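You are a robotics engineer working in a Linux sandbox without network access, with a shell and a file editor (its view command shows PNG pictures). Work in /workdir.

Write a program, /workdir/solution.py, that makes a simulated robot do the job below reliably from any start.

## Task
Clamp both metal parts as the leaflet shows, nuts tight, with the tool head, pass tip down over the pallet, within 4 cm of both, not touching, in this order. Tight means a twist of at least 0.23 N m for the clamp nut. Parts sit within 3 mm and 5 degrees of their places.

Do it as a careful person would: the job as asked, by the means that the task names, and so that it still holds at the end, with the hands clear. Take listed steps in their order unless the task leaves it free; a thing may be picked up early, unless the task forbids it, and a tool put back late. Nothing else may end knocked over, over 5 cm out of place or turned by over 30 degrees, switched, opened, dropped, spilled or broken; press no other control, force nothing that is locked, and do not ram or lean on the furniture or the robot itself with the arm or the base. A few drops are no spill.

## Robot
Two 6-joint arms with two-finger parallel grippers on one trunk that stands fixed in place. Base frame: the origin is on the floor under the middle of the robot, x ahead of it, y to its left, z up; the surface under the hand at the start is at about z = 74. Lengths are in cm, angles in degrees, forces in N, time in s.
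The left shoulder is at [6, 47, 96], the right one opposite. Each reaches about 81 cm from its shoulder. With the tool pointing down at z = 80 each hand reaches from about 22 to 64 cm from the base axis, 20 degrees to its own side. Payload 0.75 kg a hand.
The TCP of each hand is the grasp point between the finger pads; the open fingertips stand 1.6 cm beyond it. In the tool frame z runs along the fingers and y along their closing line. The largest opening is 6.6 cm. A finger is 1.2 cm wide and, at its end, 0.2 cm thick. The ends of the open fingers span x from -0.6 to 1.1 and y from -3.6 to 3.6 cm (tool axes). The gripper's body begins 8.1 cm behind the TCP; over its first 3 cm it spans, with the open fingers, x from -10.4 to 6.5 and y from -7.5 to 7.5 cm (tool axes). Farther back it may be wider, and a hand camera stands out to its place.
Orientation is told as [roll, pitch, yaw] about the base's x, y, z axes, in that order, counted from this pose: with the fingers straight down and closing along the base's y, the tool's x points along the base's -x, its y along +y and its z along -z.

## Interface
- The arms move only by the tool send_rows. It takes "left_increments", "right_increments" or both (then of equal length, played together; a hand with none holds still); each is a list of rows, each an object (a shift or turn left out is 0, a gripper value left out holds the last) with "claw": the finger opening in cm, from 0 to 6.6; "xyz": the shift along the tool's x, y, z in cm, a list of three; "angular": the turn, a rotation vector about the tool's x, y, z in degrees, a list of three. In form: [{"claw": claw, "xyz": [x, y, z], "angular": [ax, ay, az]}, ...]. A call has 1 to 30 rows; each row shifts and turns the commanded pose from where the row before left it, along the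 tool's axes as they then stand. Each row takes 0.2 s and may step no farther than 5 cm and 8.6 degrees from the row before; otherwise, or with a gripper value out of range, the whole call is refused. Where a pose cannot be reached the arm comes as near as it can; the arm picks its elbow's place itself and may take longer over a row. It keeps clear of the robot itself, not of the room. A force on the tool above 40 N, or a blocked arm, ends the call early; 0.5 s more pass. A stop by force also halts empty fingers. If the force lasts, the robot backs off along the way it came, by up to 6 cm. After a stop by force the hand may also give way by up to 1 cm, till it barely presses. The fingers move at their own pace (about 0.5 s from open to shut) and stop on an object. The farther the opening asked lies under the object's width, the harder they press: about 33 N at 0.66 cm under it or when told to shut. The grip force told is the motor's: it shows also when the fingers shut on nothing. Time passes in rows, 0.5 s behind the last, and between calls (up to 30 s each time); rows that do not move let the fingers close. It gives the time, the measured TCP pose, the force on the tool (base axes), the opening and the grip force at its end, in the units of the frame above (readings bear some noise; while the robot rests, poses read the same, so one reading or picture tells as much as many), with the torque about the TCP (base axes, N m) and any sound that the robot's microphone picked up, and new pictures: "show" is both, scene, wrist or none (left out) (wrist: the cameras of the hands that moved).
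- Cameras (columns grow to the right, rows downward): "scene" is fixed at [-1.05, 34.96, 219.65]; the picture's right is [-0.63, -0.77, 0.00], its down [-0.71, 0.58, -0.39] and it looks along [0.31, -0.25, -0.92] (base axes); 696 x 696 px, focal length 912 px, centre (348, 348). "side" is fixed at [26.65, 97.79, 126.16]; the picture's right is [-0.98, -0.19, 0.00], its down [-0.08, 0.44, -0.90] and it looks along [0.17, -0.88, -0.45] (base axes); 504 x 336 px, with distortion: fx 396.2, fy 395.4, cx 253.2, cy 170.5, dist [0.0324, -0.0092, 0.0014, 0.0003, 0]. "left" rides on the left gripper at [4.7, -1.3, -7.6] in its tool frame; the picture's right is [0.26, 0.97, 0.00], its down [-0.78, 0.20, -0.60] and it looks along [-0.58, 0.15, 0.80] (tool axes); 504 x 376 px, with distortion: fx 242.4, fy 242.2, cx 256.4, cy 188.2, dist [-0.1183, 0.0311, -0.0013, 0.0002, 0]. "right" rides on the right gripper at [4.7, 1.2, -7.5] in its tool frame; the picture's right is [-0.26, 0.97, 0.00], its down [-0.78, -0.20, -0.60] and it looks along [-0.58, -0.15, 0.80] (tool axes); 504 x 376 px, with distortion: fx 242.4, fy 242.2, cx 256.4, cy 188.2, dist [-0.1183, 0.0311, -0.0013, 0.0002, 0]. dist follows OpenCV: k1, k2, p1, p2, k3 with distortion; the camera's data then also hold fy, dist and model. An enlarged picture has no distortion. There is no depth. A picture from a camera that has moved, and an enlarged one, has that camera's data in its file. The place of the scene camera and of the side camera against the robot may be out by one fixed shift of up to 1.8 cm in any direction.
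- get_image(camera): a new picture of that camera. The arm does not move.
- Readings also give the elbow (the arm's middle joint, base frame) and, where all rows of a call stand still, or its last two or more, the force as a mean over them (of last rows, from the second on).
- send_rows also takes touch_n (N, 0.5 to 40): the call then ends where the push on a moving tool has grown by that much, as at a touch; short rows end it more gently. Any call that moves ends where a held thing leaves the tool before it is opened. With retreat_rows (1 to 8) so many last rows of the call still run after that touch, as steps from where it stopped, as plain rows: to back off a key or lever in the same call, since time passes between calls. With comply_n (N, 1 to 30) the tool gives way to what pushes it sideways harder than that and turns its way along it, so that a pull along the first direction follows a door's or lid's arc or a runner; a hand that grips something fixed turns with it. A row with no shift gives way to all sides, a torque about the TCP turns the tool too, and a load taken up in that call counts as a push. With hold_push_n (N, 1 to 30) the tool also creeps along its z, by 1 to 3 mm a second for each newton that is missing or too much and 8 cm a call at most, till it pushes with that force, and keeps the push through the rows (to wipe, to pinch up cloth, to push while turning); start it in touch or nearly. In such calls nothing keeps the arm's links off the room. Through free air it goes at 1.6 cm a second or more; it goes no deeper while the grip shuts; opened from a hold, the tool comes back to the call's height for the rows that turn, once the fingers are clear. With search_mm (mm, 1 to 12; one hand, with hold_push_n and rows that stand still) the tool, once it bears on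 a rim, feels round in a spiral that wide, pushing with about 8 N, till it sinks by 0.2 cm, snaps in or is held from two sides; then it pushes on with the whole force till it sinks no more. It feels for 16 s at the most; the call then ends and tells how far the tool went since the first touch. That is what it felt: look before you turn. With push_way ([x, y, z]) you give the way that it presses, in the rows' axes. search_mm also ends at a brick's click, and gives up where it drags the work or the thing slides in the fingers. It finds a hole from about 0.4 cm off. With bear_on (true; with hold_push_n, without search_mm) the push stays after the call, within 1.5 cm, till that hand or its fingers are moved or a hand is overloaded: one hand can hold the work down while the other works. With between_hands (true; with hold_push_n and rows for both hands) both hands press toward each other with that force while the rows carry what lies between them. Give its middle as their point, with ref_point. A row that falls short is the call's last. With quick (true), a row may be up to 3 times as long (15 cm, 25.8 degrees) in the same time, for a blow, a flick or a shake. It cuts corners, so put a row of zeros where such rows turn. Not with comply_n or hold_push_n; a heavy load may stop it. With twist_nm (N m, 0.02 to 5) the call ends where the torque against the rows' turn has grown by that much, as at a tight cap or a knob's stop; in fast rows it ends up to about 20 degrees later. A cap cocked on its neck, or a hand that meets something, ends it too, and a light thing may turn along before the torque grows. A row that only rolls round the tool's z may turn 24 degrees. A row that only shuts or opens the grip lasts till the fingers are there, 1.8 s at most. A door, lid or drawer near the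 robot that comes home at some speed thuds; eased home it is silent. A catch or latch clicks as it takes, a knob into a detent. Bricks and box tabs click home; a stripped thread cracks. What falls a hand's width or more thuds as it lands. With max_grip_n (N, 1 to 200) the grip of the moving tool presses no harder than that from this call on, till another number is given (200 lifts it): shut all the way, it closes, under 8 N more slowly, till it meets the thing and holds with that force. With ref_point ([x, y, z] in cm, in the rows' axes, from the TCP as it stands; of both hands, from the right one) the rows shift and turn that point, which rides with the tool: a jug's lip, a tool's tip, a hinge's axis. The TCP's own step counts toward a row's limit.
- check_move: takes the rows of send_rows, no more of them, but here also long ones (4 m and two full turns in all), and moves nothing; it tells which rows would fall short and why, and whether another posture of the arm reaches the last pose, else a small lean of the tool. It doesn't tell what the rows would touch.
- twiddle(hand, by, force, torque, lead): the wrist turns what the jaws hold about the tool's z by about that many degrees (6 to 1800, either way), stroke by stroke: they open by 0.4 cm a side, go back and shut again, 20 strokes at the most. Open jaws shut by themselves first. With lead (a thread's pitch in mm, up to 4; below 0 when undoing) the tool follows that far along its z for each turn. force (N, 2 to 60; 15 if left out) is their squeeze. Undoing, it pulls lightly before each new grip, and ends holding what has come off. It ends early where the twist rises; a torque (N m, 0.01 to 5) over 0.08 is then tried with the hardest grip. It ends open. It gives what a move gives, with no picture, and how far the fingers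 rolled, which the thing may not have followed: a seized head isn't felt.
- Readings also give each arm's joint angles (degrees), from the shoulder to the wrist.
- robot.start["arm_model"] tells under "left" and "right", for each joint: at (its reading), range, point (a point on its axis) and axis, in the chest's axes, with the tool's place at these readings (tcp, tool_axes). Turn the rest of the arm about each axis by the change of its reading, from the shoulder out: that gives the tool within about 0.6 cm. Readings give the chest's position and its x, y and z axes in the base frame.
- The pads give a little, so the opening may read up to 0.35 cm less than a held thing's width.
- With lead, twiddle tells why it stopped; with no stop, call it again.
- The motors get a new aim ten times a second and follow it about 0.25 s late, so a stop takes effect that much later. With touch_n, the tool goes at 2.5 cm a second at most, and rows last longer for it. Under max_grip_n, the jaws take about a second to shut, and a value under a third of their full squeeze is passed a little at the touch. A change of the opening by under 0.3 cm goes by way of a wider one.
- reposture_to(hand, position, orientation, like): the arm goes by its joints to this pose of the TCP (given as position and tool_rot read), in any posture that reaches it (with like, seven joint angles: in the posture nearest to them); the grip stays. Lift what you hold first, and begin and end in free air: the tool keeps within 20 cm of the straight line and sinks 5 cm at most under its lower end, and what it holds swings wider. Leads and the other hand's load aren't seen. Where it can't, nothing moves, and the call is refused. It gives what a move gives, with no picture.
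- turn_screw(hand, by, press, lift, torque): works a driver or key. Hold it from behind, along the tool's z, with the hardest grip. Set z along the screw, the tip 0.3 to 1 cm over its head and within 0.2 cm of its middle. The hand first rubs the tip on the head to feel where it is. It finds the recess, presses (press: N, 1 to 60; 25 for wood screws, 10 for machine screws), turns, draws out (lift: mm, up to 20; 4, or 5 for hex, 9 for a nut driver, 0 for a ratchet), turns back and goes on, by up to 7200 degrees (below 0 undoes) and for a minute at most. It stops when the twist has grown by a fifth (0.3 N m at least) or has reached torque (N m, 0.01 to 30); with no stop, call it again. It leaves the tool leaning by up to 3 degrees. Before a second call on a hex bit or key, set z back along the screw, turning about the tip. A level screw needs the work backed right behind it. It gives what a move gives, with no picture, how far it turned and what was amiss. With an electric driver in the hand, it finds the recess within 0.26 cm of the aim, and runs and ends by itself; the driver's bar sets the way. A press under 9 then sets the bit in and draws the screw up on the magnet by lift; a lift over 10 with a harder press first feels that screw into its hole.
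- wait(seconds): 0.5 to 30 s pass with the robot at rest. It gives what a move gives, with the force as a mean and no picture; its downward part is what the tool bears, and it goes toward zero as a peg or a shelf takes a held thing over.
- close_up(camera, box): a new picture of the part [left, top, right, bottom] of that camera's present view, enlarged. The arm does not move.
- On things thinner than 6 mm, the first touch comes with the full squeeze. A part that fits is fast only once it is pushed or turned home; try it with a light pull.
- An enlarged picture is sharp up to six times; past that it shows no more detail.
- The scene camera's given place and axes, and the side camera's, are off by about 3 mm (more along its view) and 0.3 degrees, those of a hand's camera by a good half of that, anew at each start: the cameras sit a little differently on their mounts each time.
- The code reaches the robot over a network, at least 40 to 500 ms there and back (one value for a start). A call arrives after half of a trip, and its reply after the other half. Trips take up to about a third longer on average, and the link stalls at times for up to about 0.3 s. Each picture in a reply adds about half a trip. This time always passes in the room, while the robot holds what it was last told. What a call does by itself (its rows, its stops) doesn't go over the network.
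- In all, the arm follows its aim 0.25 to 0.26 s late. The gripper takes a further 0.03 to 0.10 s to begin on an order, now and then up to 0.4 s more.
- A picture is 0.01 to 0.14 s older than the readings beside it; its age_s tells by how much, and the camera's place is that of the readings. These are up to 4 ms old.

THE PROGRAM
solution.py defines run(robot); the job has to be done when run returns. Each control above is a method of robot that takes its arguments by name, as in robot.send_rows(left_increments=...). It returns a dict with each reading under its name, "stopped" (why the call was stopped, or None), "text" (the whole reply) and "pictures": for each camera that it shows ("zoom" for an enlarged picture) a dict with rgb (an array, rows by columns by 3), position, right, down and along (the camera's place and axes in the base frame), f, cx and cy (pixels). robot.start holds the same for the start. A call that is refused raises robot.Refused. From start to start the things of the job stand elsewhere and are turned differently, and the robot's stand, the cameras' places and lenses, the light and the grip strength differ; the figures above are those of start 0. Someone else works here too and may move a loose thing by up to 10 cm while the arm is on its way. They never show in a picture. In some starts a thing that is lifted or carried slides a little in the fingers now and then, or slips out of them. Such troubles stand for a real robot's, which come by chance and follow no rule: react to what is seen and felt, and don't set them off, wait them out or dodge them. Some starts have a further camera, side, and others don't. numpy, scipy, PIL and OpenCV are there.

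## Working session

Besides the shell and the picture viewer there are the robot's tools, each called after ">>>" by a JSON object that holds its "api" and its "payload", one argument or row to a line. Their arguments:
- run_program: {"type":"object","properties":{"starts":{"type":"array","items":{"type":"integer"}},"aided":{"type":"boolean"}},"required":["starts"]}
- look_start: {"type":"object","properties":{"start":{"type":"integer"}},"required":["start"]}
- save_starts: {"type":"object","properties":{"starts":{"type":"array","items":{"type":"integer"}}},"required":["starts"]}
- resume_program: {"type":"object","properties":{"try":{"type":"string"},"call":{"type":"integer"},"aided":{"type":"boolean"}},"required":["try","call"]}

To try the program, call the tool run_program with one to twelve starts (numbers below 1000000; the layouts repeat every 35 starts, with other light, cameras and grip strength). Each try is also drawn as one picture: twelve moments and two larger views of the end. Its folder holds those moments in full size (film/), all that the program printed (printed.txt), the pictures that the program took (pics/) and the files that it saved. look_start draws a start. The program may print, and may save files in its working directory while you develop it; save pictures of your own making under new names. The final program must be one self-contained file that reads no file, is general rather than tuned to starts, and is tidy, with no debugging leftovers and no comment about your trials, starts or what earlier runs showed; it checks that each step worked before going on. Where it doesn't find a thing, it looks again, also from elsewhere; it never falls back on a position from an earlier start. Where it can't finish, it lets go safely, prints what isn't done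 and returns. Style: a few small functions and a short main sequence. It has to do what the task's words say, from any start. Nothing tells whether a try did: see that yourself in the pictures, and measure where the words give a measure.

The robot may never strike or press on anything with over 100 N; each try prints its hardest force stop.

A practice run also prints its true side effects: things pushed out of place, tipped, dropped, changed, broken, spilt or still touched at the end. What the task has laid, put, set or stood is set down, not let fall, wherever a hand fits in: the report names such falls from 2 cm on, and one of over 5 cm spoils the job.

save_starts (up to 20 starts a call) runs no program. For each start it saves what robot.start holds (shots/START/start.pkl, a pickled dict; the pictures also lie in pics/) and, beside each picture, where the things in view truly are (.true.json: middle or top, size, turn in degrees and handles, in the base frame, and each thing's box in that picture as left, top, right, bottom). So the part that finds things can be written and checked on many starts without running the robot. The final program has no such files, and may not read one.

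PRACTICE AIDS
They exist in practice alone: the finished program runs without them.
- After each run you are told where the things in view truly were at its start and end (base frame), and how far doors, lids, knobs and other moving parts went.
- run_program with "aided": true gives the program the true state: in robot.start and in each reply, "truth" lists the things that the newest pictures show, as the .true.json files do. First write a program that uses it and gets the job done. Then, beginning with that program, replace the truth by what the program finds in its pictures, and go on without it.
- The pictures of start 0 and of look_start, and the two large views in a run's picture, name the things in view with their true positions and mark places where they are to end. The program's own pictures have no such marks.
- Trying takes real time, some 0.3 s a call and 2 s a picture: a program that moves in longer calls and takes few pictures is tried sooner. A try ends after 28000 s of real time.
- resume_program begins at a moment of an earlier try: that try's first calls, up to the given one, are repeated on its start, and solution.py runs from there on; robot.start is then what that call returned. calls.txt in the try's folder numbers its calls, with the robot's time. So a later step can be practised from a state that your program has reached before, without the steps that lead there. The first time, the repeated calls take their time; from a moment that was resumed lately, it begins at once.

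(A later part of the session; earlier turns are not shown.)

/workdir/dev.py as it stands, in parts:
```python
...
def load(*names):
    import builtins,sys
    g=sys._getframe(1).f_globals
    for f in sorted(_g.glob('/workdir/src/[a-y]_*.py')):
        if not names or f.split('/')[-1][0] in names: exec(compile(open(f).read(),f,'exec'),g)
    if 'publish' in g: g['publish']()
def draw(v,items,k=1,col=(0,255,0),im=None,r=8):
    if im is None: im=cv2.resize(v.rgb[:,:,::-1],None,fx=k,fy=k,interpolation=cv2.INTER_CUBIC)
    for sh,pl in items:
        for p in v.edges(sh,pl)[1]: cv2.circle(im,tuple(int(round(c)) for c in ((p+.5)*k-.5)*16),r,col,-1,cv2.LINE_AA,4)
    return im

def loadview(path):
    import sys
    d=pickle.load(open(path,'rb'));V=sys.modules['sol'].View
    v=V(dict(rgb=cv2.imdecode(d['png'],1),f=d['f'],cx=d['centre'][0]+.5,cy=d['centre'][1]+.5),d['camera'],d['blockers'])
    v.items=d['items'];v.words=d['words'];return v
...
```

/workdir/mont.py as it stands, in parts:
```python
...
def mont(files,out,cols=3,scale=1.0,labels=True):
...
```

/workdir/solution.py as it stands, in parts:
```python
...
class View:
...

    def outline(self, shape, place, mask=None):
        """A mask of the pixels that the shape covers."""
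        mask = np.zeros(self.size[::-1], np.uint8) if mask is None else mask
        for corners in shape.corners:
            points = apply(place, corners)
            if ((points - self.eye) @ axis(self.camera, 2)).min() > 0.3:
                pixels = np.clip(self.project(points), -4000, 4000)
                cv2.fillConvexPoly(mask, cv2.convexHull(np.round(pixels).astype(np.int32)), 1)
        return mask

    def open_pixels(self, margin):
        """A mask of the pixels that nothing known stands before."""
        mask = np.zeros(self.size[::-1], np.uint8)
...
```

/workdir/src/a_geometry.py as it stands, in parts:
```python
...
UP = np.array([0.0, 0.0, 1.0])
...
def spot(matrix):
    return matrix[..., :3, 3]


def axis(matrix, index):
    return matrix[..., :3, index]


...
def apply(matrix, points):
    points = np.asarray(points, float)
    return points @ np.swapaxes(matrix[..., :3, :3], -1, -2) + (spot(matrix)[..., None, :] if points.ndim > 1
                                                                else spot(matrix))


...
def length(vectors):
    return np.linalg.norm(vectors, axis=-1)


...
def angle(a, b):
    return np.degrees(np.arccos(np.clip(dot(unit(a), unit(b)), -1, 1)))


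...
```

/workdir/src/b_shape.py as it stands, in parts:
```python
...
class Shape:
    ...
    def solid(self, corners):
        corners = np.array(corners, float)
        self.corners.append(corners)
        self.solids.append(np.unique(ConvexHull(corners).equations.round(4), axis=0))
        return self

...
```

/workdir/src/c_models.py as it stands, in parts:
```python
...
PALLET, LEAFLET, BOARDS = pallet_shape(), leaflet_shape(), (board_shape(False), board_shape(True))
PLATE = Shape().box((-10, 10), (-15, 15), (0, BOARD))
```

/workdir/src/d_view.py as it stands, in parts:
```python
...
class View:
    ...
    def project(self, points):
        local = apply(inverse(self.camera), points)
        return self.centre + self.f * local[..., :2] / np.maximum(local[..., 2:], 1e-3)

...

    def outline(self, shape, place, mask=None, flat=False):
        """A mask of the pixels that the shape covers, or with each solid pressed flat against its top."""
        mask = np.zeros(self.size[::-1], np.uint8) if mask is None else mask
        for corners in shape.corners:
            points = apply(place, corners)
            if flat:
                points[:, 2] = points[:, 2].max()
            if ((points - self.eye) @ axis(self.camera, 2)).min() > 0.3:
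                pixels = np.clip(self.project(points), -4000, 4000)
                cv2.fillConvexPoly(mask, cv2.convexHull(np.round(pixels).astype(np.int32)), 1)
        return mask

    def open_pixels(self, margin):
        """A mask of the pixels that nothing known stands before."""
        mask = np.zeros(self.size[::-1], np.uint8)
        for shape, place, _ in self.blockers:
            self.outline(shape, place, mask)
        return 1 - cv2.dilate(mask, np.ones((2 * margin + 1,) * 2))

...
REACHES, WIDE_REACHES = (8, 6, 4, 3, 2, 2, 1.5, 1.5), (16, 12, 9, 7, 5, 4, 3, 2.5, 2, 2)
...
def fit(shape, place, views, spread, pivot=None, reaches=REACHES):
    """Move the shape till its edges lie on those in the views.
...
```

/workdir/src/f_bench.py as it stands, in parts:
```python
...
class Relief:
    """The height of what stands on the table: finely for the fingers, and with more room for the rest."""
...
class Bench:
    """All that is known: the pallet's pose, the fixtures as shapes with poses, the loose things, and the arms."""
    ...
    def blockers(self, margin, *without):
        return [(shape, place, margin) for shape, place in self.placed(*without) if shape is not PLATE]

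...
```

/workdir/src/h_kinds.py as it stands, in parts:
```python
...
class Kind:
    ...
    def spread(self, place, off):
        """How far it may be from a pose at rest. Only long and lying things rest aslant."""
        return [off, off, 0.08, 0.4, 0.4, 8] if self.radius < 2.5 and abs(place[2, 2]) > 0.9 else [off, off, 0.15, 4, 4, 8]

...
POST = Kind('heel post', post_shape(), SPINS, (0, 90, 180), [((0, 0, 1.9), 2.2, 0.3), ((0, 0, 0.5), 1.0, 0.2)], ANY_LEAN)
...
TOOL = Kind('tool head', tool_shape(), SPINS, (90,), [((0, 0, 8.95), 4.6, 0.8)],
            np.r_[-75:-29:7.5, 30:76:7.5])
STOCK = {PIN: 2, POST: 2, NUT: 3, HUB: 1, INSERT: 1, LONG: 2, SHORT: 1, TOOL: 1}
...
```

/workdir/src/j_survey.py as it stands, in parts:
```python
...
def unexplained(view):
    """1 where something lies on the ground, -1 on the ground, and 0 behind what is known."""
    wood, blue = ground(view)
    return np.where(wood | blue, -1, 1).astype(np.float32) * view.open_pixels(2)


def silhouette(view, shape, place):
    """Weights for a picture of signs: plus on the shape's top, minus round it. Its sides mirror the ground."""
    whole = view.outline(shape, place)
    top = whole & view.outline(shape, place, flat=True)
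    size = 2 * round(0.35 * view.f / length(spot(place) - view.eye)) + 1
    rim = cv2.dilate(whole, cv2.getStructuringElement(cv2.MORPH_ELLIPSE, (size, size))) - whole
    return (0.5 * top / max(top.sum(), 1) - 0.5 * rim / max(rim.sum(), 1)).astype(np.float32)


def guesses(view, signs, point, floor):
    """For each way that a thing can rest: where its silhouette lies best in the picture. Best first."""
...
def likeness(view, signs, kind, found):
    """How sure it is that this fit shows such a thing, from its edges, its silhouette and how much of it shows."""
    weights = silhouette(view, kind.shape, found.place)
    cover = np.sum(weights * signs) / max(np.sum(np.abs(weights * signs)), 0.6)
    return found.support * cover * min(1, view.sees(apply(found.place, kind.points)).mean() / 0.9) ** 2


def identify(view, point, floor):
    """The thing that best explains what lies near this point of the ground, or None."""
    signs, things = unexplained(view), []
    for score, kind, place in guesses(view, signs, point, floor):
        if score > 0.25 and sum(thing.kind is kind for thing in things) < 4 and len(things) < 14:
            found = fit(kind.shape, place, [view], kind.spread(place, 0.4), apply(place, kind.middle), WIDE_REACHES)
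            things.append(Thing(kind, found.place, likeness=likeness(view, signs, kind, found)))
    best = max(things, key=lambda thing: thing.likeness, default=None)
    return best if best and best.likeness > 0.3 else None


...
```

```bash
cd /workdir; cat dev.py build.py cmp.py mock.py /tmp/a.py mont.py
```

```text
import pickle,cv2,numpy as np
from mont import mont
from scipy.spatial.transform import Rotation as Rot
def proj(p,X):
    d=np.asarray(X)-p['position'];z=d@p['along']
    return np.stack([p['cx']-.5+p['f']*(d@p['right'])/z,p['cy']-.5+p['f']*(d@p['down'])/z],-1)
def rectify(p,o,ex,ey,xr,yr,res):
    xs=np.arange(xr[0],xr[1],res);ys=np.arange(yr[1],yr[0],-res)
    X=np.asarray(o)+xs[None,:,None]*ex+ys[:,None,None]*ey
    uv=proj(p,X).astype(np.float32)
    return cv2.remap(p['rgb'][:,:,::-1],uv[...,0],uv[...,1],cv2.INTER_LINEAR)
def grid(im,xr,yr,res,step=1):
    im=im.copy()
    for x in np.arange(np.ceil(xr[0]),xr[1],step):
        u=int(round((x-xr[0])/res));cv2.line(im,(u,0),(u,10),(0,0,255),1);cv2.putText(im,f'{x:g}',(u-6,22),0,.35,(0,0,255),1)
    for y in np.arange(np.ceil(yr[0]),yr[1],step):
        v=int(round((yr[1]-y)/res));cv2.line(im,(0,v),(10,v),(0,0,255),1);cv2.putText(im,f'{y:g}',(12,v+4),0,.35,(0,0,255),1)
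    return im
import glob as _g
def load(*names):
    import builtins,sys
    g=sys._getframe(1).f_globals
    for f in sorted(_g.glob('/workdir/src/[a-y]_*.py')):
        if not names or f.split('/')[-1][0] in names: exec(compile(open(f).read(),f,'exec'),g)
    if 'publish' in g: g['publish']()
def draw(v,items,k=1,col=(0,255,0),im=None,r=8):
    if im is None: im=cv2.resize(v.rgb[:,:,::-1],None,fx=k,fy=k,interpolation=cv2.INTER_CUBIC)
    for sh,pl in items:
        for p in v.edges(sh,pl)[1]: cv2.circle(im,tuple(int(round(c)) for c in ((p+.5)*k-.5)*16),r,col,-1,cv2.LINE_AA,4)
    return im

def loadview(path):
    import sys
    d=pickle.load(open(path,'rb'));V=sys.modules['sol'].View
    v=V(dict(rgb=cv2.imdecode(d['png'],1),f=d['f'],cx=d['centre'][0]+.5,cy=d['centre'][1]+.5),d['camera'],d['blockers'])
    v.items=d['items'];v.words=d['words'];return v
def calls(run):
    out=[];f=open(run+'/calls.pkl','rb')
    while 1:
        try: out.append(pickle.load(f))
        except EOFError: return out
def truth_of(s):
    import json
    th={}
    for cam in ('scene','side','left','right'):
        try: t=json.load(open(f'/workdir/shots/{s%35}/pics/000_{cam}.true.json'))['things']
        except Exception as e: continue
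        for o in t: th[(o['name'],tuple(o['centre']))]=o
    return list(th.values())
import sys,glob
parts=[open(f).read() for f in sorted(glob.glob('/workdir/src/[a-y]_*.py'))]
for f in sys.argv[1:]: parts.append('\n\n'+open(f).read())
open('/workdir/solution.py','w').write(''.join(parts))
compile(''.join(parts),'solution.py','exec')
print(sum(p.count('\n') for p in parts),'lines')
import sys,glob
from dev import *
load()
for d in sorted(glob.glob(f'runs/{sys.argv[1]}_start*')):
    s=int(d.split('start')[1])
    try: B=pickle.load(open(d+'/bench.pkl','rb'))
    except: continue
    T=truth_of(s);pal=[o for o in T if o['name']=='pallet'][0];D=pose((*pal['centre'][:2],74))@turn(z=pal['yaw'])@inverse(B['pallet'])
    K={k.name:k for k in STOCK};F=[(n,apply(D@p,K[n].middle),angle(p[:3,2],UP),l) for n,p,l in B['things']];out=[];used=set()
    for o in T:
        if o['name'] in K:
            i=min(range(len(F)),key=lambda i:length(F[i][1]-o['centre']));n,c,t,l=F[i];e=c-o['centre']
            if length(e)>3: out.append(f"MISSED {o['name']} {o['centre']}");continue
            used.add(i);dt=abs(t-o['tilt']);dt=min(dt,abs(180-t-o['tilt'])) if 'pin' in n else dt
            out.append(f"{'WRONG '+o['name']+'->' if n!=o['name'] else ''}{n[:7]} {l:.2f}"+(f" e{e.round(1)}" if length(e)>.9 else '')+(f' tilt{t:.0f}/{o["tilt"]}' if dt>7 else ''))
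    print(s,' | '.join(out),'  EXTRA',[(F[i][0],F[i][1].round(1).tolist(),round(float(F[i][3]),2)) for i in range(len(F)) if i not in used])
"""Offline stand-in for the robot: python3 mock.py START  (runs solution.py in /tmp/mockSTART)"""
import sys,os,runpy,pickle,cv2,numpy as np
sys.path.insert(0,'/workdir')
from dev import truth_of
G=runpy.run_path('/workdir/solution.py');G=G['pose'].__globals__
globals().update({k:v for k,v in G.items() if not k.startswith('__')})
SH={'pallet':(pallet_shape(),(225,215,220),3.8),'dowel pin':(pin_shape(),(200,195,190),1.3),'heel post':(post_shape(),(120,110,105),1.3),'clamp nut':(nut_shape(),(30,28,28),1.3),'hub blank':(hub_shape(),(210,210,215),1.9),'tread insert':(insert_shape(),(205,195,200),1.9),'long strap':(strap_shape(4.1),(75,68,92),.6),'short strap':(strap_shape(2.9),(80,60,55),.6),'tool head':(tool_shape(),(130,125,125),7.25)}
def faces(sh):
    if not hasattr(sh,'faces'):
        sh.faces=[]
        for c,pl in zip(sh.corners,sh.solids):
            sh.faces.append([(p,c[abs(c@p[:3]+p[3])<3e-3]) for p in pl])
    return sh.faces
class Robot:
    class Refused(Exception): pass
    def __init__(s,n):
        rng=np.random.default_rng(n);s.rng=rng
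        st=pickle.load(open(f'/workdir/shots/{n%35}/start.pkl','rb'));s.t=0;s.things=[];s.truth=truth_of(n)
        for o in s.truth:
            if o['name'] in SH:
                sh,col,h=SH[o['name']];tilt=o['tilt'] if o['tilt']>45 else 0
                P=pose(o['centre'])@turn(z=o['yaw']+90*(45<tilt<135))@turn(y=tilt)@shift(x=.6*(o['name']=='long strap'),z=-h)
                s.things.append([o['name'],sh,P,col])
            elif 'board' in o['name']:
                sh=board_shape(o['name'][0]=='c').box((-10,10),(-15,15),(0,.8))
                s.things.append([o['name'],sh,pose((*o['centre'][:2],74))@turn(z=o['yaw']),(80,100,128)])
        y=s.things[0][2][1,3]
        s.things.append(['leaflet',Shape().solid([(a,b,c) for a,c in((0,0),(14.8,26.5),(19.3,0)) for b in(-21,21)]),pose((max(64,s.things[0][2][0,3]+20),y,74)),(235,230,215)])
        s.h={}
        for side,sg in(('left',1),('right',-1)):
            m=Misreading(np.array([6,47*sg,96.]));m.state[:12]=rng.normal(size=12)*m.SPREAD[:12]*.8
            s.h[side]=dict(read=read_pose(st,side),aim=read_pose(st,side),w=6.6,m=m,mount=pose(rng.normal(size=3)*.1)@MOUNTS[side],held=None,S=m.shoulder)
        s.start=s.reply();s.start['pictures']={k:dict(st['pictures'][k],**s.cam(k)) for k in s.h}
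        if os.environ.get('AIDED'): s.start['truth']=s.truth
    def cam(s,k):
        c=s.h[k]['read']@MOUNTS[k];return dict(position=spot(c),right=c[:3,0],down=c[:3,1],along=c[:3,2])
    def tool(s,k): return s.h[k]['m'].true(s.h[k]['read'])
    def reply(s,stopped=None):
        o=dict(stopped=stopped,text='',time_s=s.t,pictures={})
        for k,h in s.h.items():
            o[k+'_position']=spot(h['read']).round(2);o[k+'_tool_rot']=Rotation.from_matrix(h['read'][:3,:3]@np.diag([-1.,1,-1])).as_euler('xyz',degrees=True).round(1)
            o[k+'_grip_width']=h['w'];o[k+'_finger_force']=33.*(h['held'] is not None);o[k+'_wrist_force']=np.zeros(3);o[k+'_wrist_torque']=np.zeros(3)
        return o
    def wait(s,seconds): s.t+=seconds;return s.reply()
    def grip(s,k,w):
        h=s.h[k];T=s.tool(k)
        if h['held'] is not None:
            if w>h['w']+.2: h['held']=None;h['w']=w
            return
        if w<h['w']:
            ys=np.arange(-h['w']/2,h['w']/2,.02)
            for t in s.things[1:]:
                ins=np.any([t[1].gap(apply(inverse(t[2])@T,stack(.3,ys,z)))<0 for z in(1.5,1.2,.9)],0)
                if ins.any() and np.ptp(ys[ins])>w:
                    t[2]=T@shift(y=-ys[ins].mean())@inverse(T)@t[2];h['held']=(t,inverse(T)@t[2]);h['w']=np.ptp(ys[ins])-.2;return
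        h['w']=w
    def send_rows(s,left_increments=None,right_increments=None,**kw):
        for k,rows in(('left',left_increments),('right',right_increments)):
            if not rows: continue
            h=s.h[k]
            if len(rows)>30: raise s.Refused('rows')
            for r in rows:
                d=pose(r.get('xyz',(0,0,0)))@turn(*r.get('angular',(0,0,0)))
                if length(spot(d))>5 or length(turn_of(d))>(24 if abs(np.array(r.get('angular',(0,0,0)))[:2]).max()<1e-9 else 8.6): raise s.Refused('step')
                h['aim']=h['aim']@d
                qa,q=posture(h['S'],h['aim'])[0],posture(h['S'],h['read'])[0]
                a=Arm.lag(type('A',(),dict(shoulder=h['S'])),qa,np.array([[1],[-1]]))
                h['read']=tool_at(h['S'],np.clip(q,qa-a[0],qa-a[1]))
                if h['held'] is not None: h['held'][0][2]=s.tool(k)@h['held'][1]
                if 'claw' in r: s.grip(k,r['claw'])
                s.t+=.2
                pts=apply(s.tool(k),np.vstack([finger_points(h['w']),body_points(h['w'])]))
                for t in s.things:
                    if (h['held'] is None or t is not h['held'][0]) and length(pts-spot(t[2])).min()<32 and t[1].gap(apply(inverse(t[2]),pts)).min()<-.25: print('HIT',t[0],round(s.t,1))
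                if pts[:,2].min()<73.9: print('HIT table',round(s.t,1))
        s.t+=.6;return s.reply()
    def close_up(s,camera,box):
        h=s.h[camera];lens=s.start['pictures'][camera];b=np.array(box,float)
        c=(b.reshape(2,2)-(lens['cx'],lens['cy']))/lens['f'];c*=1-lens['dist'][0]*np.minimum(dot(c,c),1)[:,None]
        f=504/(c[1,0]-c[0,0]);cx,cy=-c[0]*f
        pic=dict(rgb=np.zeros((376,504,3),np.uint8),f=f,cx=cx,cy=cy,**s.cam(camera));v=View(pic,s.tool(camera)@h['mount'])
        im=np.empty((376,504,3),np.uint8);im[:]=(160,125,88)
        def poly(p,col):
            if ((p-v.eye)@v.camera[:3,2]).min()>.3: cv2.fillConvexPoly(im,cv2.convexHull(np.clip(v.project(p)*16,-3e5,3e5).round().astype(np.int32)),[int(x) for x in col],cv2.LINE_8,4)
        items=[]
        for n,sh,P,col in s.things+[['hand',hand_shape(h['w']),s.tool(camera),(20,20,20)]]:
            for c,fs in zip(sh.corners,faces(sh)):
                w=apply(P,c);flat=np.ptp(c,axis=0).max()>12.9
                items.append(((not flat,w[:,2].min().round(1)-.01*length(w.mean(0)-v.eye) if n!='hand' else 999),n,P,fs,col))
        a=np.linspace(0,6.283,20)
        for _,n,P,fs,col in sorted(items,key=lambda i:i[0]):
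            e=apply(inverse(P),v.eye)
            for p,c in fs:
                if p[:3]@e+p[3]>0 and len(c)>2: poly(apply(P,c),np.array(col)*(.45+.55*max(0,(P[:3,:3]@p[:3])[2])))
            if n=='pallet':
                for x in PIN_HOLES+POST_HOLES: r=.65 if x in PIN_HOLES else .55;poly(apply(P,stack(x+r*np.cos(a),r*np.sin(a),3)),(70,65,65))
        pic['rgb']=np.clip(cv2.GaussianBlur(im,(0,0),.7)+s.rng.normal(size=im.shape)*2,0,255).astype(np.uint8);s.t+=.3
        return dict(pictures=dict(zoom=pic),stopped=None,text='')
    def twiddle(s,hand,by,**k):
        h=s.h[hand];s.t+=20
        if h['held'] is not None:
            t=h['held'][0];P=s.things[0][2];x=apply(inverse(P),spot(t[2]))[0];d=shift(z=74+3+2.6-t[2][2,3]);t[2]=d@t[2];h['aim']=d@h['aim'];h['read']=d@h['read']
        h['held']=None;h['w']=3.6;o=s.reply();o['text']='the twist rose';return o
if __name__=='__main__':
    n=int(sys.argv[1]);os.makedirs(f'/tmp/mock{n}',exist_ok=True);os.chdir(f'/tmp/mock{n}');os.system('rm -rf dbg')
    r=Robot(n);G['run'](r);P=r.things[0][2]
    print('time',round(r.t),[(t[0][:7],*spot(inverse(P)@t[2]).round(1).tolist()) for t in r.things[1:] if 'board' not in t[0] and t[0]!='leaflet'])
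from dev import *
load()
import glob,time,os,sys
from multiprocessing import Pool
def job(s):
    d=f'runs/011_start{s}';B=pickle.load(open(d+'/bench.pkl','rb'))
    fx=[([PALLET,LEAFLET,PLATE,*BOARDS][i],p) for i,p in B['fixtures']];floor=Relief(fx)
    bench=Bench([],B['pallet'],fx);last=None;log=[]
    edge={2:19.5,17:29.5,19:29.5}.get(s,24.5)
    for f in sorted(glob.glob(d+'/dbg/*.pkl')):
        w=pickle.load(open(f,'rb'))['words']
        if w[0]!='blob' or w[1][0]<edge or abs(w[1][1])>66 or (last is not None and (w[1]==last).all()): continue
        last=w[1];v=loadview(f);v.blockers=v.blockers[:1]+bench.blockers(.1,*bench.things)
        for _ in range(3):
            t=identify(v,w[1],floor)
            if t is None: break
            admit(bench,t);log.append((f,t.kind.name,t.place,t.likeness))
            v.blockers.append((t.kind.shape,t.place,.1))
            if not any(length((o-w[1])[:2])<w[2] for o,_ in blobs(v,floor)): break
    os.makedirs(f'runs/999_start{s}',exist_ok=True)
    pickle.dump(dict(B,things=[(t.kind.name,t.place,t.likeness) for t in bench.things],log=log),open(f'runs/999_start{s}/bench.pkl','wb'))
ids=[2,5,6,7,9,10,15,17,19]
if os.fork(): 
    for s in ids[::2]: job(s)
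    os.wait()
else:
    for s in ids[1::2]: job(s)
    os._exit(0)
import sys,cv2,numpy as np
def mont(files,out,cols=3,scale=1.0,labels=True):
    ims=[]
    for f in files:
        im=cv2.imread(f) if isinstance(f,str) else f
        if scale!=1: im=cv2.resize(im,None,fx=scale,fy=scale,interpolation=cv2.INTER_AREA if scale<1 else cv2.INTER_CUBIC)
        if labels and isinstance(f,str): cv2.putText(im,f.split('/')[-1][:-4],(4,14),0,.5,(0,255,255),1)
        ims.append(im)
    h=max(i.shape[0] for i in ims);w=max(i.shape[1] for i in ims)
    rows=(len(ims)+cols-1)//cols
    M=np.zeros((h*rows,w*cols,3),np.uint8)
    for k,i in enumerate(ims): M[k//cols*h:k//cols*h+i.shape[0],k%cols*w:k%cols*w+i.shape[1]]=i
    cv2.imwrite(out,M)
if __name__=='__main__':
    mont(sys.argv[4:],sys.argv[1],int(sys.argv[2]),float(sys.argv[3]))
```

View /workdir/start0/pics/000_scene.png

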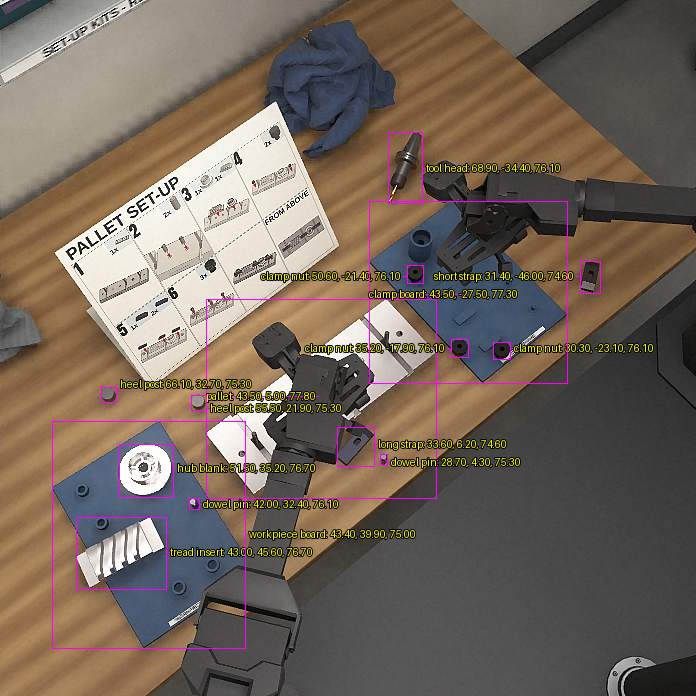

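```bash
cd /workdir; python3 cmp.py 999; python3 cmp.py 011
```

```text
10 dowel p 0.67 | dowel p 0.61 | tread i 0.59 | hub bla 0.52 | heel po 0.72 | heel po 0.82 | long st 0.70 | long st 0.45 | short s 0.62 | clamp n 0.64 | clamp n 0.67 | clamp n 0.67 | tool he 0.45   EXTRA []
15 dowel p 0.40 | dowel p 0.50 | tread i 0.48 | hub bla 0.52 | heel po 0.71 | heel po 0.73 | long st 0.59 | long st 0.78 | short s 0.61 | clamp n 0.69 | clamp n 0.66 | clamp n 0.70 | tool he 0.43   EXTRA []
17 dowel p 0.38 | dowel p 0.37 | tread i 0.61 | hub bla 0.49 | heel po 0.79 | heel po 0.75 | long st 0.69 | long st 0.66 | short s 0.59 | clamp n 0.65 | clamp n 0.71 | clamp n 0.66 | tool he 0.53   EXTRA []
19 dowel p 0.40 | dowel p 0.38 | tread i 0.50 | hub bla 0.56 | heel po 0.41 tilt180/0 | heel po 0.87 | long st 0.64 | long st 0.60 | short s 0.60 | clamp n 0.63 | clamp n 0.63 | clamp n 0.66 | tool he 0.49   EXTRA []
2 dowel p 0.49 | MISSED dowel pin [54.8, 25.5, 75.3] | tread i 0.63 | hub bla 0.63 | heel po 0.86 | heel po 0.45 tilt179/0 | long st 0.81 | long st 0.63 | short s 0.69 | clamp n 0.71 | clamp n 0.66 | clamp n 0.71 | tool he 0.43   EXTRA []
5 dowel p 0.49 | dowel p 0.45 | tread i 0.70 | hub bla 0.54 | heel po 0.87 | heel po 0.60 | long st 0.67 | long st 0.56 | short s 0.43 | clamp n 0.79 | clamp n 0.64 | clamp n 0.61 | MISSED tool head [31.0, -31.0, 77.1]   EXTRA []
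6 dowel p 0.42 | dowel p 0.56 | tread i 0.49 tilt8/0 | hub bla 0.57 | heel po 0.75 | heel po 0.86 | WRONG long strap->dowel p 0.35 e[-0.4  2.5 -0.9] tilt91/7 | long st 0.73 | short s 0.70 | clamp n 0.52 | clamp n 0.66 | clamp n 0.64 | tool he 0.55   EXTRA []
7 dowel p 0.35 | dowel p 0.47 | tread i 0.61 | hub bla 0.51 | heel po 0.40 tilt180/0 | heel po 0.68 | long st 0.73 | long st 0.61 | short s 0.64 tilt8/0 | clamp n 0.65 | clamp n 0.65 | clamp n 0.70 | MISSED tool head [61.4, -11.1, 76.3]   EXTRA []
9 dowel p 0.42 | dowel p 0.74 | tread i 0.31 e[ 1.2  0.2 -0.9] | hub bla 0.39 | heel po 0.82 | heel po 0.46 tilt75/0 | long st 0.64 | long st 0.62 | short s 0.61 | clamp n 0.65 | clamp n 0.73 | clamp n 0.71 | MISSED tool head [61.9, -10.0, 76.1]   EXTRA []
10 dowel p 0.86 | dowel p 0.84 | tread i 0.61 | hub bla 0.64 | heel po 0.71 | heel po 0.56 | long st 0.71 | long st 0.62 e[ 0.6  0.2 -0.9] tilt7/0 | short s 0.64 | clamp n 0.70 e[-0.   0.7 -1.5] | clamp n 0.63 | clamp n 0.70 | tool he 0.50   EXTRA [('tread insert', [21.3, -5.5, 75.7], 0.39), ('long strap', [22.5, -16.9, 74.6], 0.35), ('tread insert', [21.1, -26.3, 75.8], 0.49), ('long strap', [22.5, -35.7, 74.6], 0.45), ('dowel pin', [23.1, -40.3, 74.6], 0.41), ('tread insert', [21.2, -64.5, 75.9], 0.58), ('long strap', [22.5, -54.7, 74.6], 0.58), ('long strap', [22.4, 9.4, 74.7], 0.39), ('tread insert', [21.2, 36.3, 76.2], 0.62), ('long strap', [65.6, 71.4, 74.5], 0.37)]
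15 dowel p 0.55 | dowel p 0.64 | tread i 0.74 | hub bla 0.57 | heel po 0.72 | heel po 0.70 | long st 0.73 e[ 0.4 -0.5 -0.7] | long st 0.80 | short s 0.64 | clamp n 0.70 e[-0.  -0.2 -1.2] tilt12/0 | clamp n 0.65 | clamp n 0.66 e[ 0.2 -0.  -1.3] tilt11/0 | tool he 0.43   EXTRA [('tread insert', [21.1, -4.7, 75.7], 0.41), ('long strap', [22.6, -16.4, 74.1], 0.34), ('tread insert', [21.4, -27.2, 76.2], 0.49), ('long strap', [22.7, -37.0, 74.5], 0.46), ('tread insert', [21.1, -64.5, 75.9], 0.63), ('long strap', [22.4, -55.3, 74.7], 0.57), ('tread insert', [21.1, 5.6, 76.1], 0.38), ('long strap', [22.2, 16.6, 74.5], 0.32), ('tread insert', [21.0, 26.5, 76.0], 0.45), ('long strap', [22.2, 37.1, 74.5], 0.4), ('heel post', [32.8, 33.7, 75.7], 0.32), ('tread insert', [20.9, 64.9, 75.9], 0.5), ('long strap', [22.2, 55.2, 74.6], 0.41), ('dowel pin', [22.8, 50.4, 74.6], 0.34)]
17 dowel p 0.46 | dowel p 0.60 | tread i 0.63 | hub bla 0.49 | heel po 0.66 tilt16/0 | heel po 0.72 | long st 0.70 | long st 0.67 | short s 0.50 e[ 0.3 -0.3 -1.3] | clamp n 0.62 | clamp n 0.76 e[ 0.2  0.7 -1.6] tilt12/0 | clamp n 0.67 | tool he 0.50   EXTRA [('tread insert', [26.3, 2.0, 75.9], 0.82), ('tread insert', [25.9, -25.1, 76.2], 0.36), ('dowel pin', [43.9, -47.3, 75.4], 0.34), ('long strap', [27.3, -7.8, 74.6], 0.47), ('long strap', [27.3, -16.2, 74.6], 0.41), ('long strap', [27.3, 11.5, 74.5], 0.35), ('tread insert', [25.9, 24.4, 76.0], 0.35), ('tread insert', [33.2, 76.7, 75.9], 0.39)]
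19 dowel p 0.63 tilt18/0 | dowel p 0.52 | tread i 0.69 | hub bla 0.54 | heel po 0.71 | heel po 0.86 | long st 0.68 | long st 0.63 | short s 0.57 e[ 0.4  0.7 -0.9] | clamp n 0.64 | clamp n 0.67 e[ 0.2 -0.3 -0.8] | clamp n 0.66 | tool he 0.54   EXTRA [('tread insert', [26.2, 2.3, 75.6], 0.82), ('tread insert', [26.0, -24.5, 76.0], 0.37), ('tread insert', [25.7, -10.6, 75.9], 0.45), ('long strap', [27.1, 11.4, 74.6], 0.37), ('tread insert', [25.6, 23.7, 75.8], 0.35)]
2 dowel p 0.65 | dowel p 0.86 | tread i 0.66 | hub bla 0.68 | heel po 0.61 e[ 0.4 -0.9 -0.9] tilt19/0 | heel po 0.90 | long st 0.82 | long st 0.67 | short s 0.73 | clamp n 0.76 e[-0.2  0.2 -1.4] | clamp n 0.73 e[ 0.1  0.9 -1.2] tilt8/0 | clamp n 0.78 e[ 0.7  0.9 -1.1] tilt12/0 | tool he 0.45   EXTRA [('tread insert', [16.4, -3.4, 75.6], 0.48), ('tread insert', [16.0, -15.3, 74.4], 0.41), ('clamp nut', [28.4, -32.1, 76.8], 0.37), ('long strap', [17.7, -23.9, 74.7], 0.44), ('clamp nut', [39.2, 11.3, 75.4], 0.3), ('tread insert', [16.0, 9.3, 74.8], 0.34), ('long strap', [17.6, 23.0, 74.8], 0.4)]
5 dowel p 0.78 tilt9/0 | dowel p 0.79 | tread i 0.74 | hub bla 0.55 | heel po 0.55 e[ 0.3  0.1 -1.3] | heel po 0.59 | long st 0.85 e[ 0.9 -0.1 -0.8] | WRONG long strap->short s 0.63 e[ 1.  -0.6 -0.5] | short s 0.43 | clamp n 0.72 | clamp n 0.67 | clamp n 0.60 | tool he 0.37   EXTRA [('tread insert', [21.2, -4.9, 75.6], 0.39), ('dowel pin', [45.1, -20.5, 75.4], 0.47), ('dowel pin', [28.6, -21.1, 72.9], 0.38), ('long strap', [22.5, -16.8, 74.7], 0.37), ('tread insert', [21.2, -27.4, 76.9], 0.87), ('long strap', [22.4, -35.9, 74.7], 0.4), ('tread insert', [21.2, 6.8, 75.8], 0.41), ('long strap', [22.4, 16.4, 74.3], 0.32), ('tread insert', [21.3, 26.5, 75.9], 0.42), ('long strap', [22.6, 40.0, 74.6], 0.53), ('tread insert', [21.4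, 65.0, 75.9], 0.47), ('long strap', [22.7, 51.3, 74.6], 0.54)]
6 dowel p 0.60 | dowel p 0.81 | tread i 0.63 | hub bla 0.59 | heel po 0.75 | heel po 0.84 | long st 0.84 | long st 0.81 | short s 0.62 | clamp n 0.66 | clamp n 0.66 | clamp n 0.63 e[ 0.5  0.  -1.2] tilt12/0 | tool he 0.56   EXTRA [('long strap', [22.3, -8.9, 74.5], 0.39), ('long strap', [22.5, -16.7, 74.7], 0.32), ('tread insert', [21.4, -26.8, 76.3], 0.49), ('long strap', [22.6, -37.2, 74.5], 0.44), ('dowel pin', [23.4, -41.3, 75.3], 0.35), ('short strap', [62.0, -36.0, 75.3], 0.38), ('tread insert', [21.3, -64.7, 75.9], 0.63), ('long strap', [22.6, -55.7, 74.6], 0.6), ('tread insert', [21.1, 5.6, 75.7], 0.41), ('short strap', [40.7, 26.7, 73.9], 0.4), ('long strap', [22.3, 16.8, 74.5], 0.37), ('tread insert', [20.8, 26.6, 75.9], 0.45), ('tread insert', [20.8, 37.7, 75.9], 0.66)]
7 dowel p 0.46 | dowel p 0.74 | MISSED tread insert [39.1, 36.3, 76.7] | hub bla 0.56 | heel po 0.65 | heel po 0.68 | long st 0.71 | WRONG long strap->short s 0.62 | short s 0.81 | clamp n 0.66 | clamp n 0.62 | clamp n 0.68 | tool he 0.43   EXTRA [('dowel pin', [58.7, -5.6, 75.4], 0.42), ('long strap', [22.4, -16.8, 74.3], 0.35), ('tread insert', [21.3, -26.3, 75.7], 0.41), ('tread insert', [21.4, -37.5, 75.9], 0.61), ('long strap', [22.8, -50.4, 74.6], 0.44), ('tread insert', [21.6, -65.3, 75.8], 0.41), ('long strap', [22.6, 9.2, 74.7], 0.4), ('short strap', [22.5, 2.9, 74.2], 0.33), ('short strap', [40.6, 33.4, 75.2], 0.63), ('tread insert', [21.2, 26.9, 75.6], 0.42), ('short strap', [22.5, 39.5, 74.7], 0.38), ('dowel pin', [23.3, 19.9, 75.2], 0.34), ('long strap', [37.7, 40.5, 73.0], 0.55), ('tread insert', [20.7, 63.8, 75.8], 0.51), ('long strap', [22.0, 53.7, 74.7], 0.47), ('long strap', [27.2, 71.5, 74.6], 0.37)]
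9 dowel p 0.46 | dowel p 0.87 | tread i 0.69 | hub bla 0.48 | heel po 0.81 tilt11/0 | heel po 0.42 tilt179/0 | long st 0.70 | long st 0.60 | short s 0.60 | clamp n 0.69 e[ 0.2 -0.  -1.2] tilt7/0 | clamp n 0.62 | clamp n 0.65 | MISSED tool head [61.9, -10.0, 76.1]   EXTRA [('long strap', [22.1, -17.0, 74.8], 0.36), ('tread insert', [20.7, -27.3, 75.7], 0.47), ('long strap', [22.1, -37.3, 74.5], 0.41), ('short strap', [49.5, -50.4, 75.6], 0.36), ('tread insert', [21.1, -65.2, 75.9], 0.52), ('long strap', [22.3, -55.3, 74.6], 0.43), ('dowel pin', [23.0, -50.6, 74.6], 0.49), ('tread insert', [21.2, 6.0, 75.9], 0.41), ('long strap', [22.2, 22.9, 74.6], 0.63), ('tread insert', [20.6, 33.1, 75.7], 0.5), ('dowel pin', [67.4, 95.9, 74.6], 0.31)]
```

```bash
cd /workdir; cat > /tmp/b.py <<'EOF'
from dev import *
load()
import glob
K={k.name:k for k in STOCK}
ims=[]
for s in (2,5,7,9,15,17,19):
    d=f'runs/011_start{s}';B=pickle.load(open(f'runs/999_start{s}/bench.pkl','rb'))
    fx=[([PALLET,LEAFLET,PLATE,*BOARDS][i],p) for i,p in B['fixtures']];bench=Bench([],B['pallet'],fx)
    for f,n,p,l in B['log']:
        if n in('dowel pin','heel post') and l<.47:
            v=loadview(f);v.blockers=v.blockers[:1]+bench.blockers(.1)
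            sg=unexplained(v);c=v.project(apply(p,K[n].middle)).astype(int);r=int(2.4*v.f/length(spot(p)-v.eye))
            a=draw(v,[(K[n].shape,p)],r=6);b=np.dstack([(sg*127+128).astype(np.uint8)]*3);b=draw(v,[(K[n].shape,p)],im=b,col=(0,0,255))
            row=[cv2.resize(cv2.getRectSubPix(x,(2*r,2*r),(float(c[0]),float(c[1]))),(170,170)) for x in (v.rgb[:,:,::-1].copy(),a,b)]
            im=np.hstack(row);cv2.putText(im,f'{s} {n} {l:.2f}',(2,12),0,.45,(0,255,255));ims.append(im)
mont(ims[:18],'view/a.png',3,labels=False);print(len(ims))
EOF
python3 - < /tmp/b.py
```

```text
21
```

View /workdir/view/a.png

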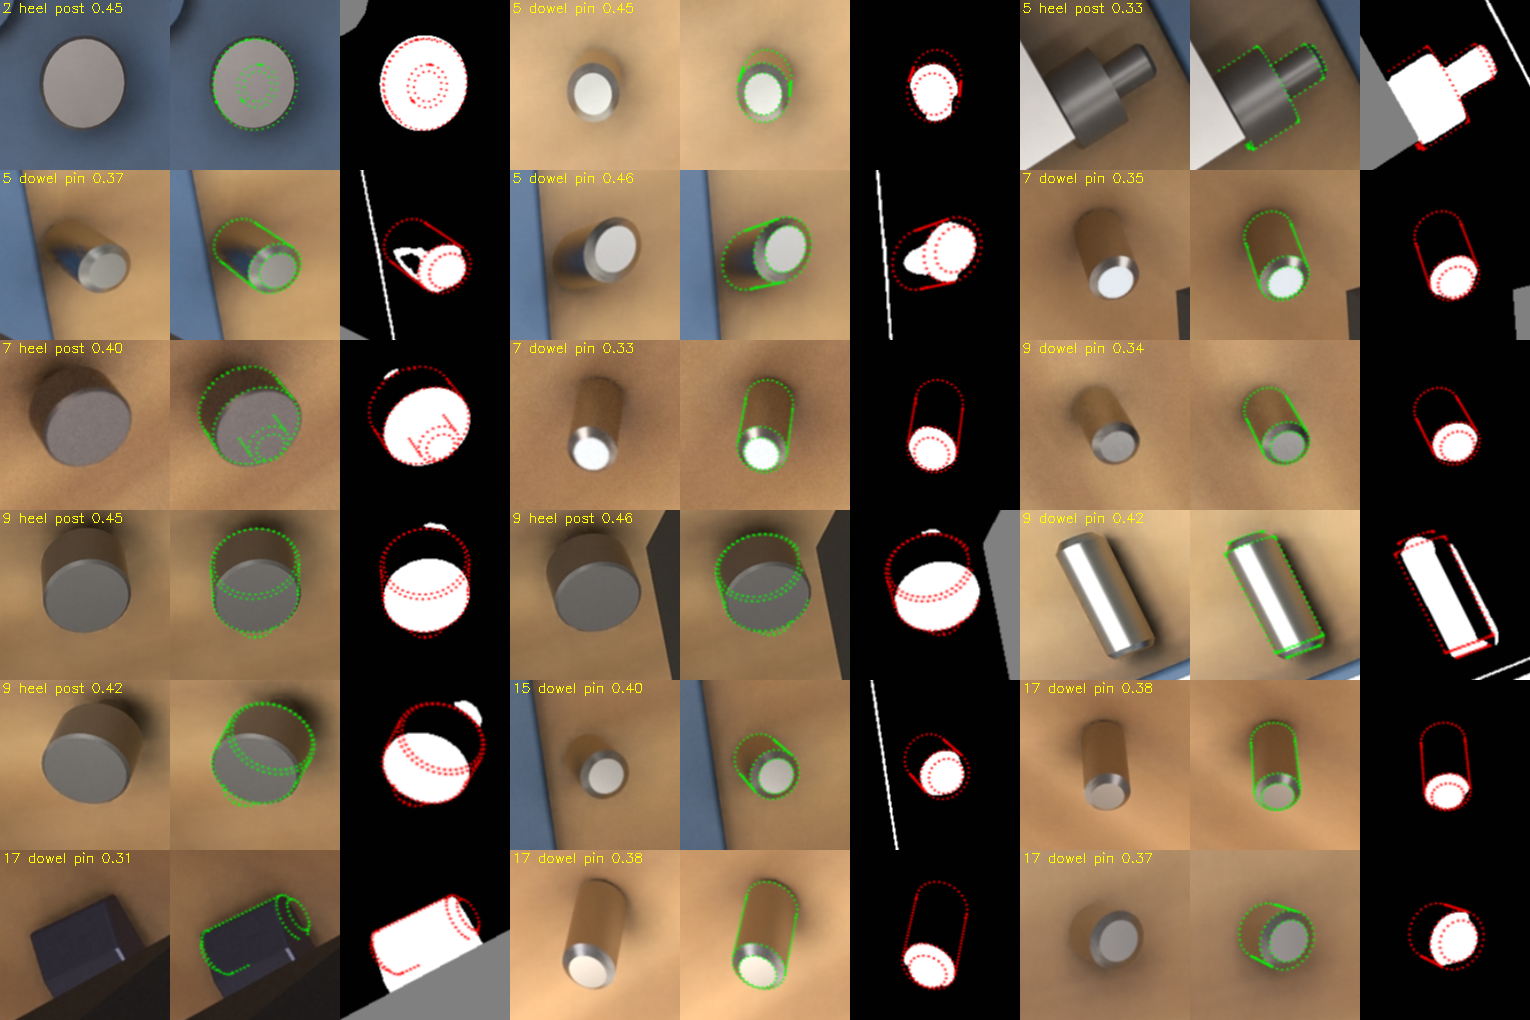

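```bash
cd /workdir; cat > /tmp/b.py <<'EOF'
from dev import *
load()
import glob
K={k.name:k for k in STOCK}
ims=[]
for s in (2,7,9,19):
    d=f'runs/011_start{s}';B=pickle.load(open(f'runs/999_start{s}/bench.pkl','rb'))
    fx=[([PALLET,LEAFLET,PLATE,*BOARDS][i],p) for i,p in B['fixtures']];bench=Bench([],B['pallet'],fx);floor=Relief(fx)
    for f,n,p,l in B['log']:
        if n in('heel post') and l<.47:
            v=loadview(f);v.blockers=v.blockers[:1]+bench.blockers(.1)
            sg=unexplained(v);print(s,f,v.words[1],v.f)
            G=guesses(v,sg,v.words[1],floor)
            for i,(sc,k,pl) in enumerate(G):
                if i<3 or (k is POST and pl[2,2]>.9):
                    fo=fit(k.shape,pl,[v],k.spread(pl,.4),apply(pl,k.middle),WIDE_REACHES)
                    print('  ',i,k.name,round(angle(pl[:3,2],UP)),round(sc,2),round(fo.support,2),round(likeness(v,sg,k,fo),2),(spot(fo.place)-spot(pl)).round(2))
EOF
python3 - < /tmp/b.py
```

```text
2 runs/011_start2/dbg/087.pkl [31.02699089 39.552948   74.8       ] 1115.2
   0 heel post 0 0.91 0.54 0.44 [ 0.12  0.13 -0.12]
   1 heel post 180 0.9 0.53 0.45 [-0.02  0.06 -0.01]
   2 heel post 90 0.68 0.14 0.09 [-0.11 -0.1   0.14]
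7 runs/011_start7/dbg/079.pkl [58.41205978  9.53539276 74.        ] 1131.4
   0 heel post 180 0.92 0.43 0.4 [-0.15 -0.02  0.15]
   1 heel post 90 0.82 0.22 0.17 [ 0.13 -0.26  0.05]
   2 heel post 90 0.82 0.19 0.15 [0.03 0.29 0.21]
   11 heel post 0 0.77 0.8 0.65 [ 0.05 -0.   -0.1 ]
9 runs/011_start9/dbg/080.pkl [73.52350616 23.78059959 74.        ] 1155.4
   0 heel post 180 0.89 0.4 0.37 [-0.2   0.    0.12]
   1 heel post 90 0.85 0.45 0.41 [-0.23 -0.56  0.06]
   2 heel post 90 0.84 0.2 0.15 [0.22 0.22 0.12]
   24 heel post 0 0.75 0.82 0.63 [ 0.01 -0.   -0.11]
9 runs/011_start9/dbg/083.pkl [73.69172668 23.83378983 74.        ] 1174.3
   0 heel post 180 0.9 0.42 0.38 [-0.14  0.05  0.1 ]
   1 heel post 90 0.86 0.48 0.45 [-0.27 -0.53  0.12]
   2 heel post 90 0.83 0.49 0.46 [-0.34  0.24  0.08]
   17 heel post 0 0.72 0.81 0.63 [ 0.03  0.01 -0.01]
9 runs/011_start9/dbg/104.pkl [73.34726715 23.33203506 74.        ] 1165.0
   0 heel post 90 0.84 0.47 0.4 [-0.15 -0.05  0.09]
   1 heel post 90 0.83 0.49 0.42 [0.32 0.22 0.07]
   2 heel post 90 0.82 0.46 0.4 [-0.26 -0.36  0.07]
   36 heel post 0 0.68 0.78 0.56 [ 0.06 -0.16 -0.09]
19 runs/011_start19/dbg/022.pkl [37.47208786  6.76255274 74.        ] 1198.6
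   0 heel post 180 0.93 0.43 0.41 [0.11 0.02 0.02]
   1 heel post 90 0.82 0.24 0.18 [ 0.27 -0.3  -0.1 ]
   2 heel post 90 0.8 0.21 0.14 [0.3  0.27 0.18]
   4 heel post 0 0.8 0.81 0.71 [-0.02  0.    0.03]
```

```bash
cd /workdir; python3 - <<'EOF'
import re
s=open('src/d_view.py').read()
old=s[s.index("    def outline(self"):s.index("    def open_pixels")]
new='''    def outline(self, shape, place, mask=None):
        """A mask of the pixels that the shape covers: 2 on the tops of its solids, 1 on their sides."""
        mask = np.zeros(self.size[::-1], np.uint8) if mask is None else mask
        for points in sorted((apply(place, corners) for corners in shape.corners), key=lambda solid: solid[:, 2].max()):
            if ((points - self.eye) @ axis(self.camera, 2)).min() > 0.3:
                upper = points[points[:, 2] > points[:, 2].min() + 0.3 * np.ptp(points[:, 2])]
                for value, part in ((1, points), (2, upper)):
                    pixels = np.clip(self.project(part), -4000, 4000)
                    cv2.fillConvexPoly(mask, cv2.convexHull(np.round(pixels).astype(np.int32)), value)
        return mask

'''
s=s.replace(old,new).replace("return 1 - cv2.dilate(mask, np.ones((2 * margin + 1,) * 2))","return (cv2.dilate(mask, np.ones((2 * margin + 1,) * 2)) == 0).astype(np.uint8)")
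open('src/d_view.py','w').write(s)
s=open('src/j_survey.py').read()
old=s[s.index("    whole = view.outline(shape, place)\n"):s.index("    size = 2 * round")]
s=s.replace(old,'''    mask = view.outline(shape, place)
    whole, top = np.minimum(mask, 1), mask == 2
''')
s=s.replace('''    signs, things = unexplained(view), []
    for score, kind, place in guesses(view, signs, point, floor):
        if score > 0.25 and sum(thing.kind is kind for thing in things) < 4 and len(things) < 14:
''','''    signs, things = unexplained(view), []
    for score, kind, place in guesses(view, signs, point, floor):
        alike = sum(thing.kind is kind and abs(thing.place[2, 2] - place[2, 2]) < 0.5 for thing in things)
        if score > 0.25 and alike < (4 if kind.radius > 2.5 else 2) and len(things) < 16:
''')
open('src/j_survey.py','w').write(s)
EOF
cat > /tmp/c.py <<'EOF'
from dev import *
load()
import glob
ims=[]
for s,c in ((5,(31,-31)),(7,(61.4,-11.1)),(9,(61.9,-10))):
    d=f'runs/011_start{s}';B=pickle.load(open(d+'/bench.pkl','rb'))
    fx=[([PALLET,LEAFLET,PLATE,*BOARDS][i],p) for i,p in B['fixtures']];bench=Bench([],B['pallet'],fx);floor=Relief(fx);n=0;last=None
    for f in sorted(glob.glob(d+'/dbg/*.pkl')):
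        w=pickle.load(open(f,'rb'))['words']
        if w[0]=='blob' and length(w[1][:2]-c)<7 and n<3 and (last is None or (last!=w[1]).any()):
            n+=1;last=w[1];v=loadview(f);v.blockers=v.blockers[:1]+bench.blockers(.1);sg=unexplained(v)
            G=guesses(v,sg,w[1],floor);sc,k,pl=[g for g in G if g[1] is TOOL][0];fo=fit(k.shape,pl,[v],k.spread(pl,.4),apply(pl,k.middle),WIDE_REACHES)
            print(s,f,w[1].round(1),round(w[2],1),[(g[1].name,round(g[0],2)) for g in G[:2]],[g[1] for g in G].index(TOOL),round(sc,2),round(fo.support,2),round(likeness(v,sg,k,fo),2))
            a=draw(v,[(k.shape,fo.place)]);b=np.dstack([(sg*127+128).astype(np.uint8)]*3);ims.append(np.hstack([a,b]))
mont(ims,'view/a.png',2,.75,labels=False)
EOF
python3 - < /tmp/c.py
```

```text
5 runs/011_start5/dbg/043.pkl [ 35.4 -32.1  74.8] 1.6 [('clamp nut', 0.95), ('clamp nut', 0.91)] 96 0.29 0.15 0.06
5 runs/011_start5/dbg/047.pkl [ 31.  -27.6  74.8] 7.7 [('clamp nut', 0.83), ('clamp nut', 0.75)] 67 0.42 0.22 0.12
5 runs/011_start5/dbg/053.pkl [ 31.1 -30.6  74.8] 7.7 [('clamp nut', 0.85), ('clamp nut', 0.8)] 72 0.42 0.2 0.1
7 runs/011_start7/dbg/032.pkl [ 61.1 -12.5  74. ] 4.4 [('dowel pin', 0.75), ('clamp nut', 0.54)] 74 0.35 0.52 0.28
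7 runs/011_start7/dbg/036.pkl [58.8 -5.9 74. ] 1.2 [('long strap', 0.75), ('long strap', 0.71)] 80 0.36 0.09 0.03
7 runs/011_start7/dbg/037.pkl [ 61.2 -12.6  74. ] 5.9 [('dowel pin', 0.75), ('long strap', 0.64)] 69 0.4 0.53 0.36
9 runs/011_start9/dbg/028.pkl [61.  -8.8 74. ] 0.4 [('dowel pin', 0.77), ('dowel pin', 0.51)] 100 0.22 0.18 0.05
9 runs/011_start9/dbg/029.pkl [ 61.5 -11.9  74. ] 4.4 [('dowel pin', 0.82), ('heel post', 0.52)] 98 0.22 0.38 0.1
9 runs/011_start9/dbg/031.pkl [60.9 -9.2 74. ] 0.6 [('dowel pin', 0.8), ('heel post', 0.51)] 77 0.27 0.32 0.16
```

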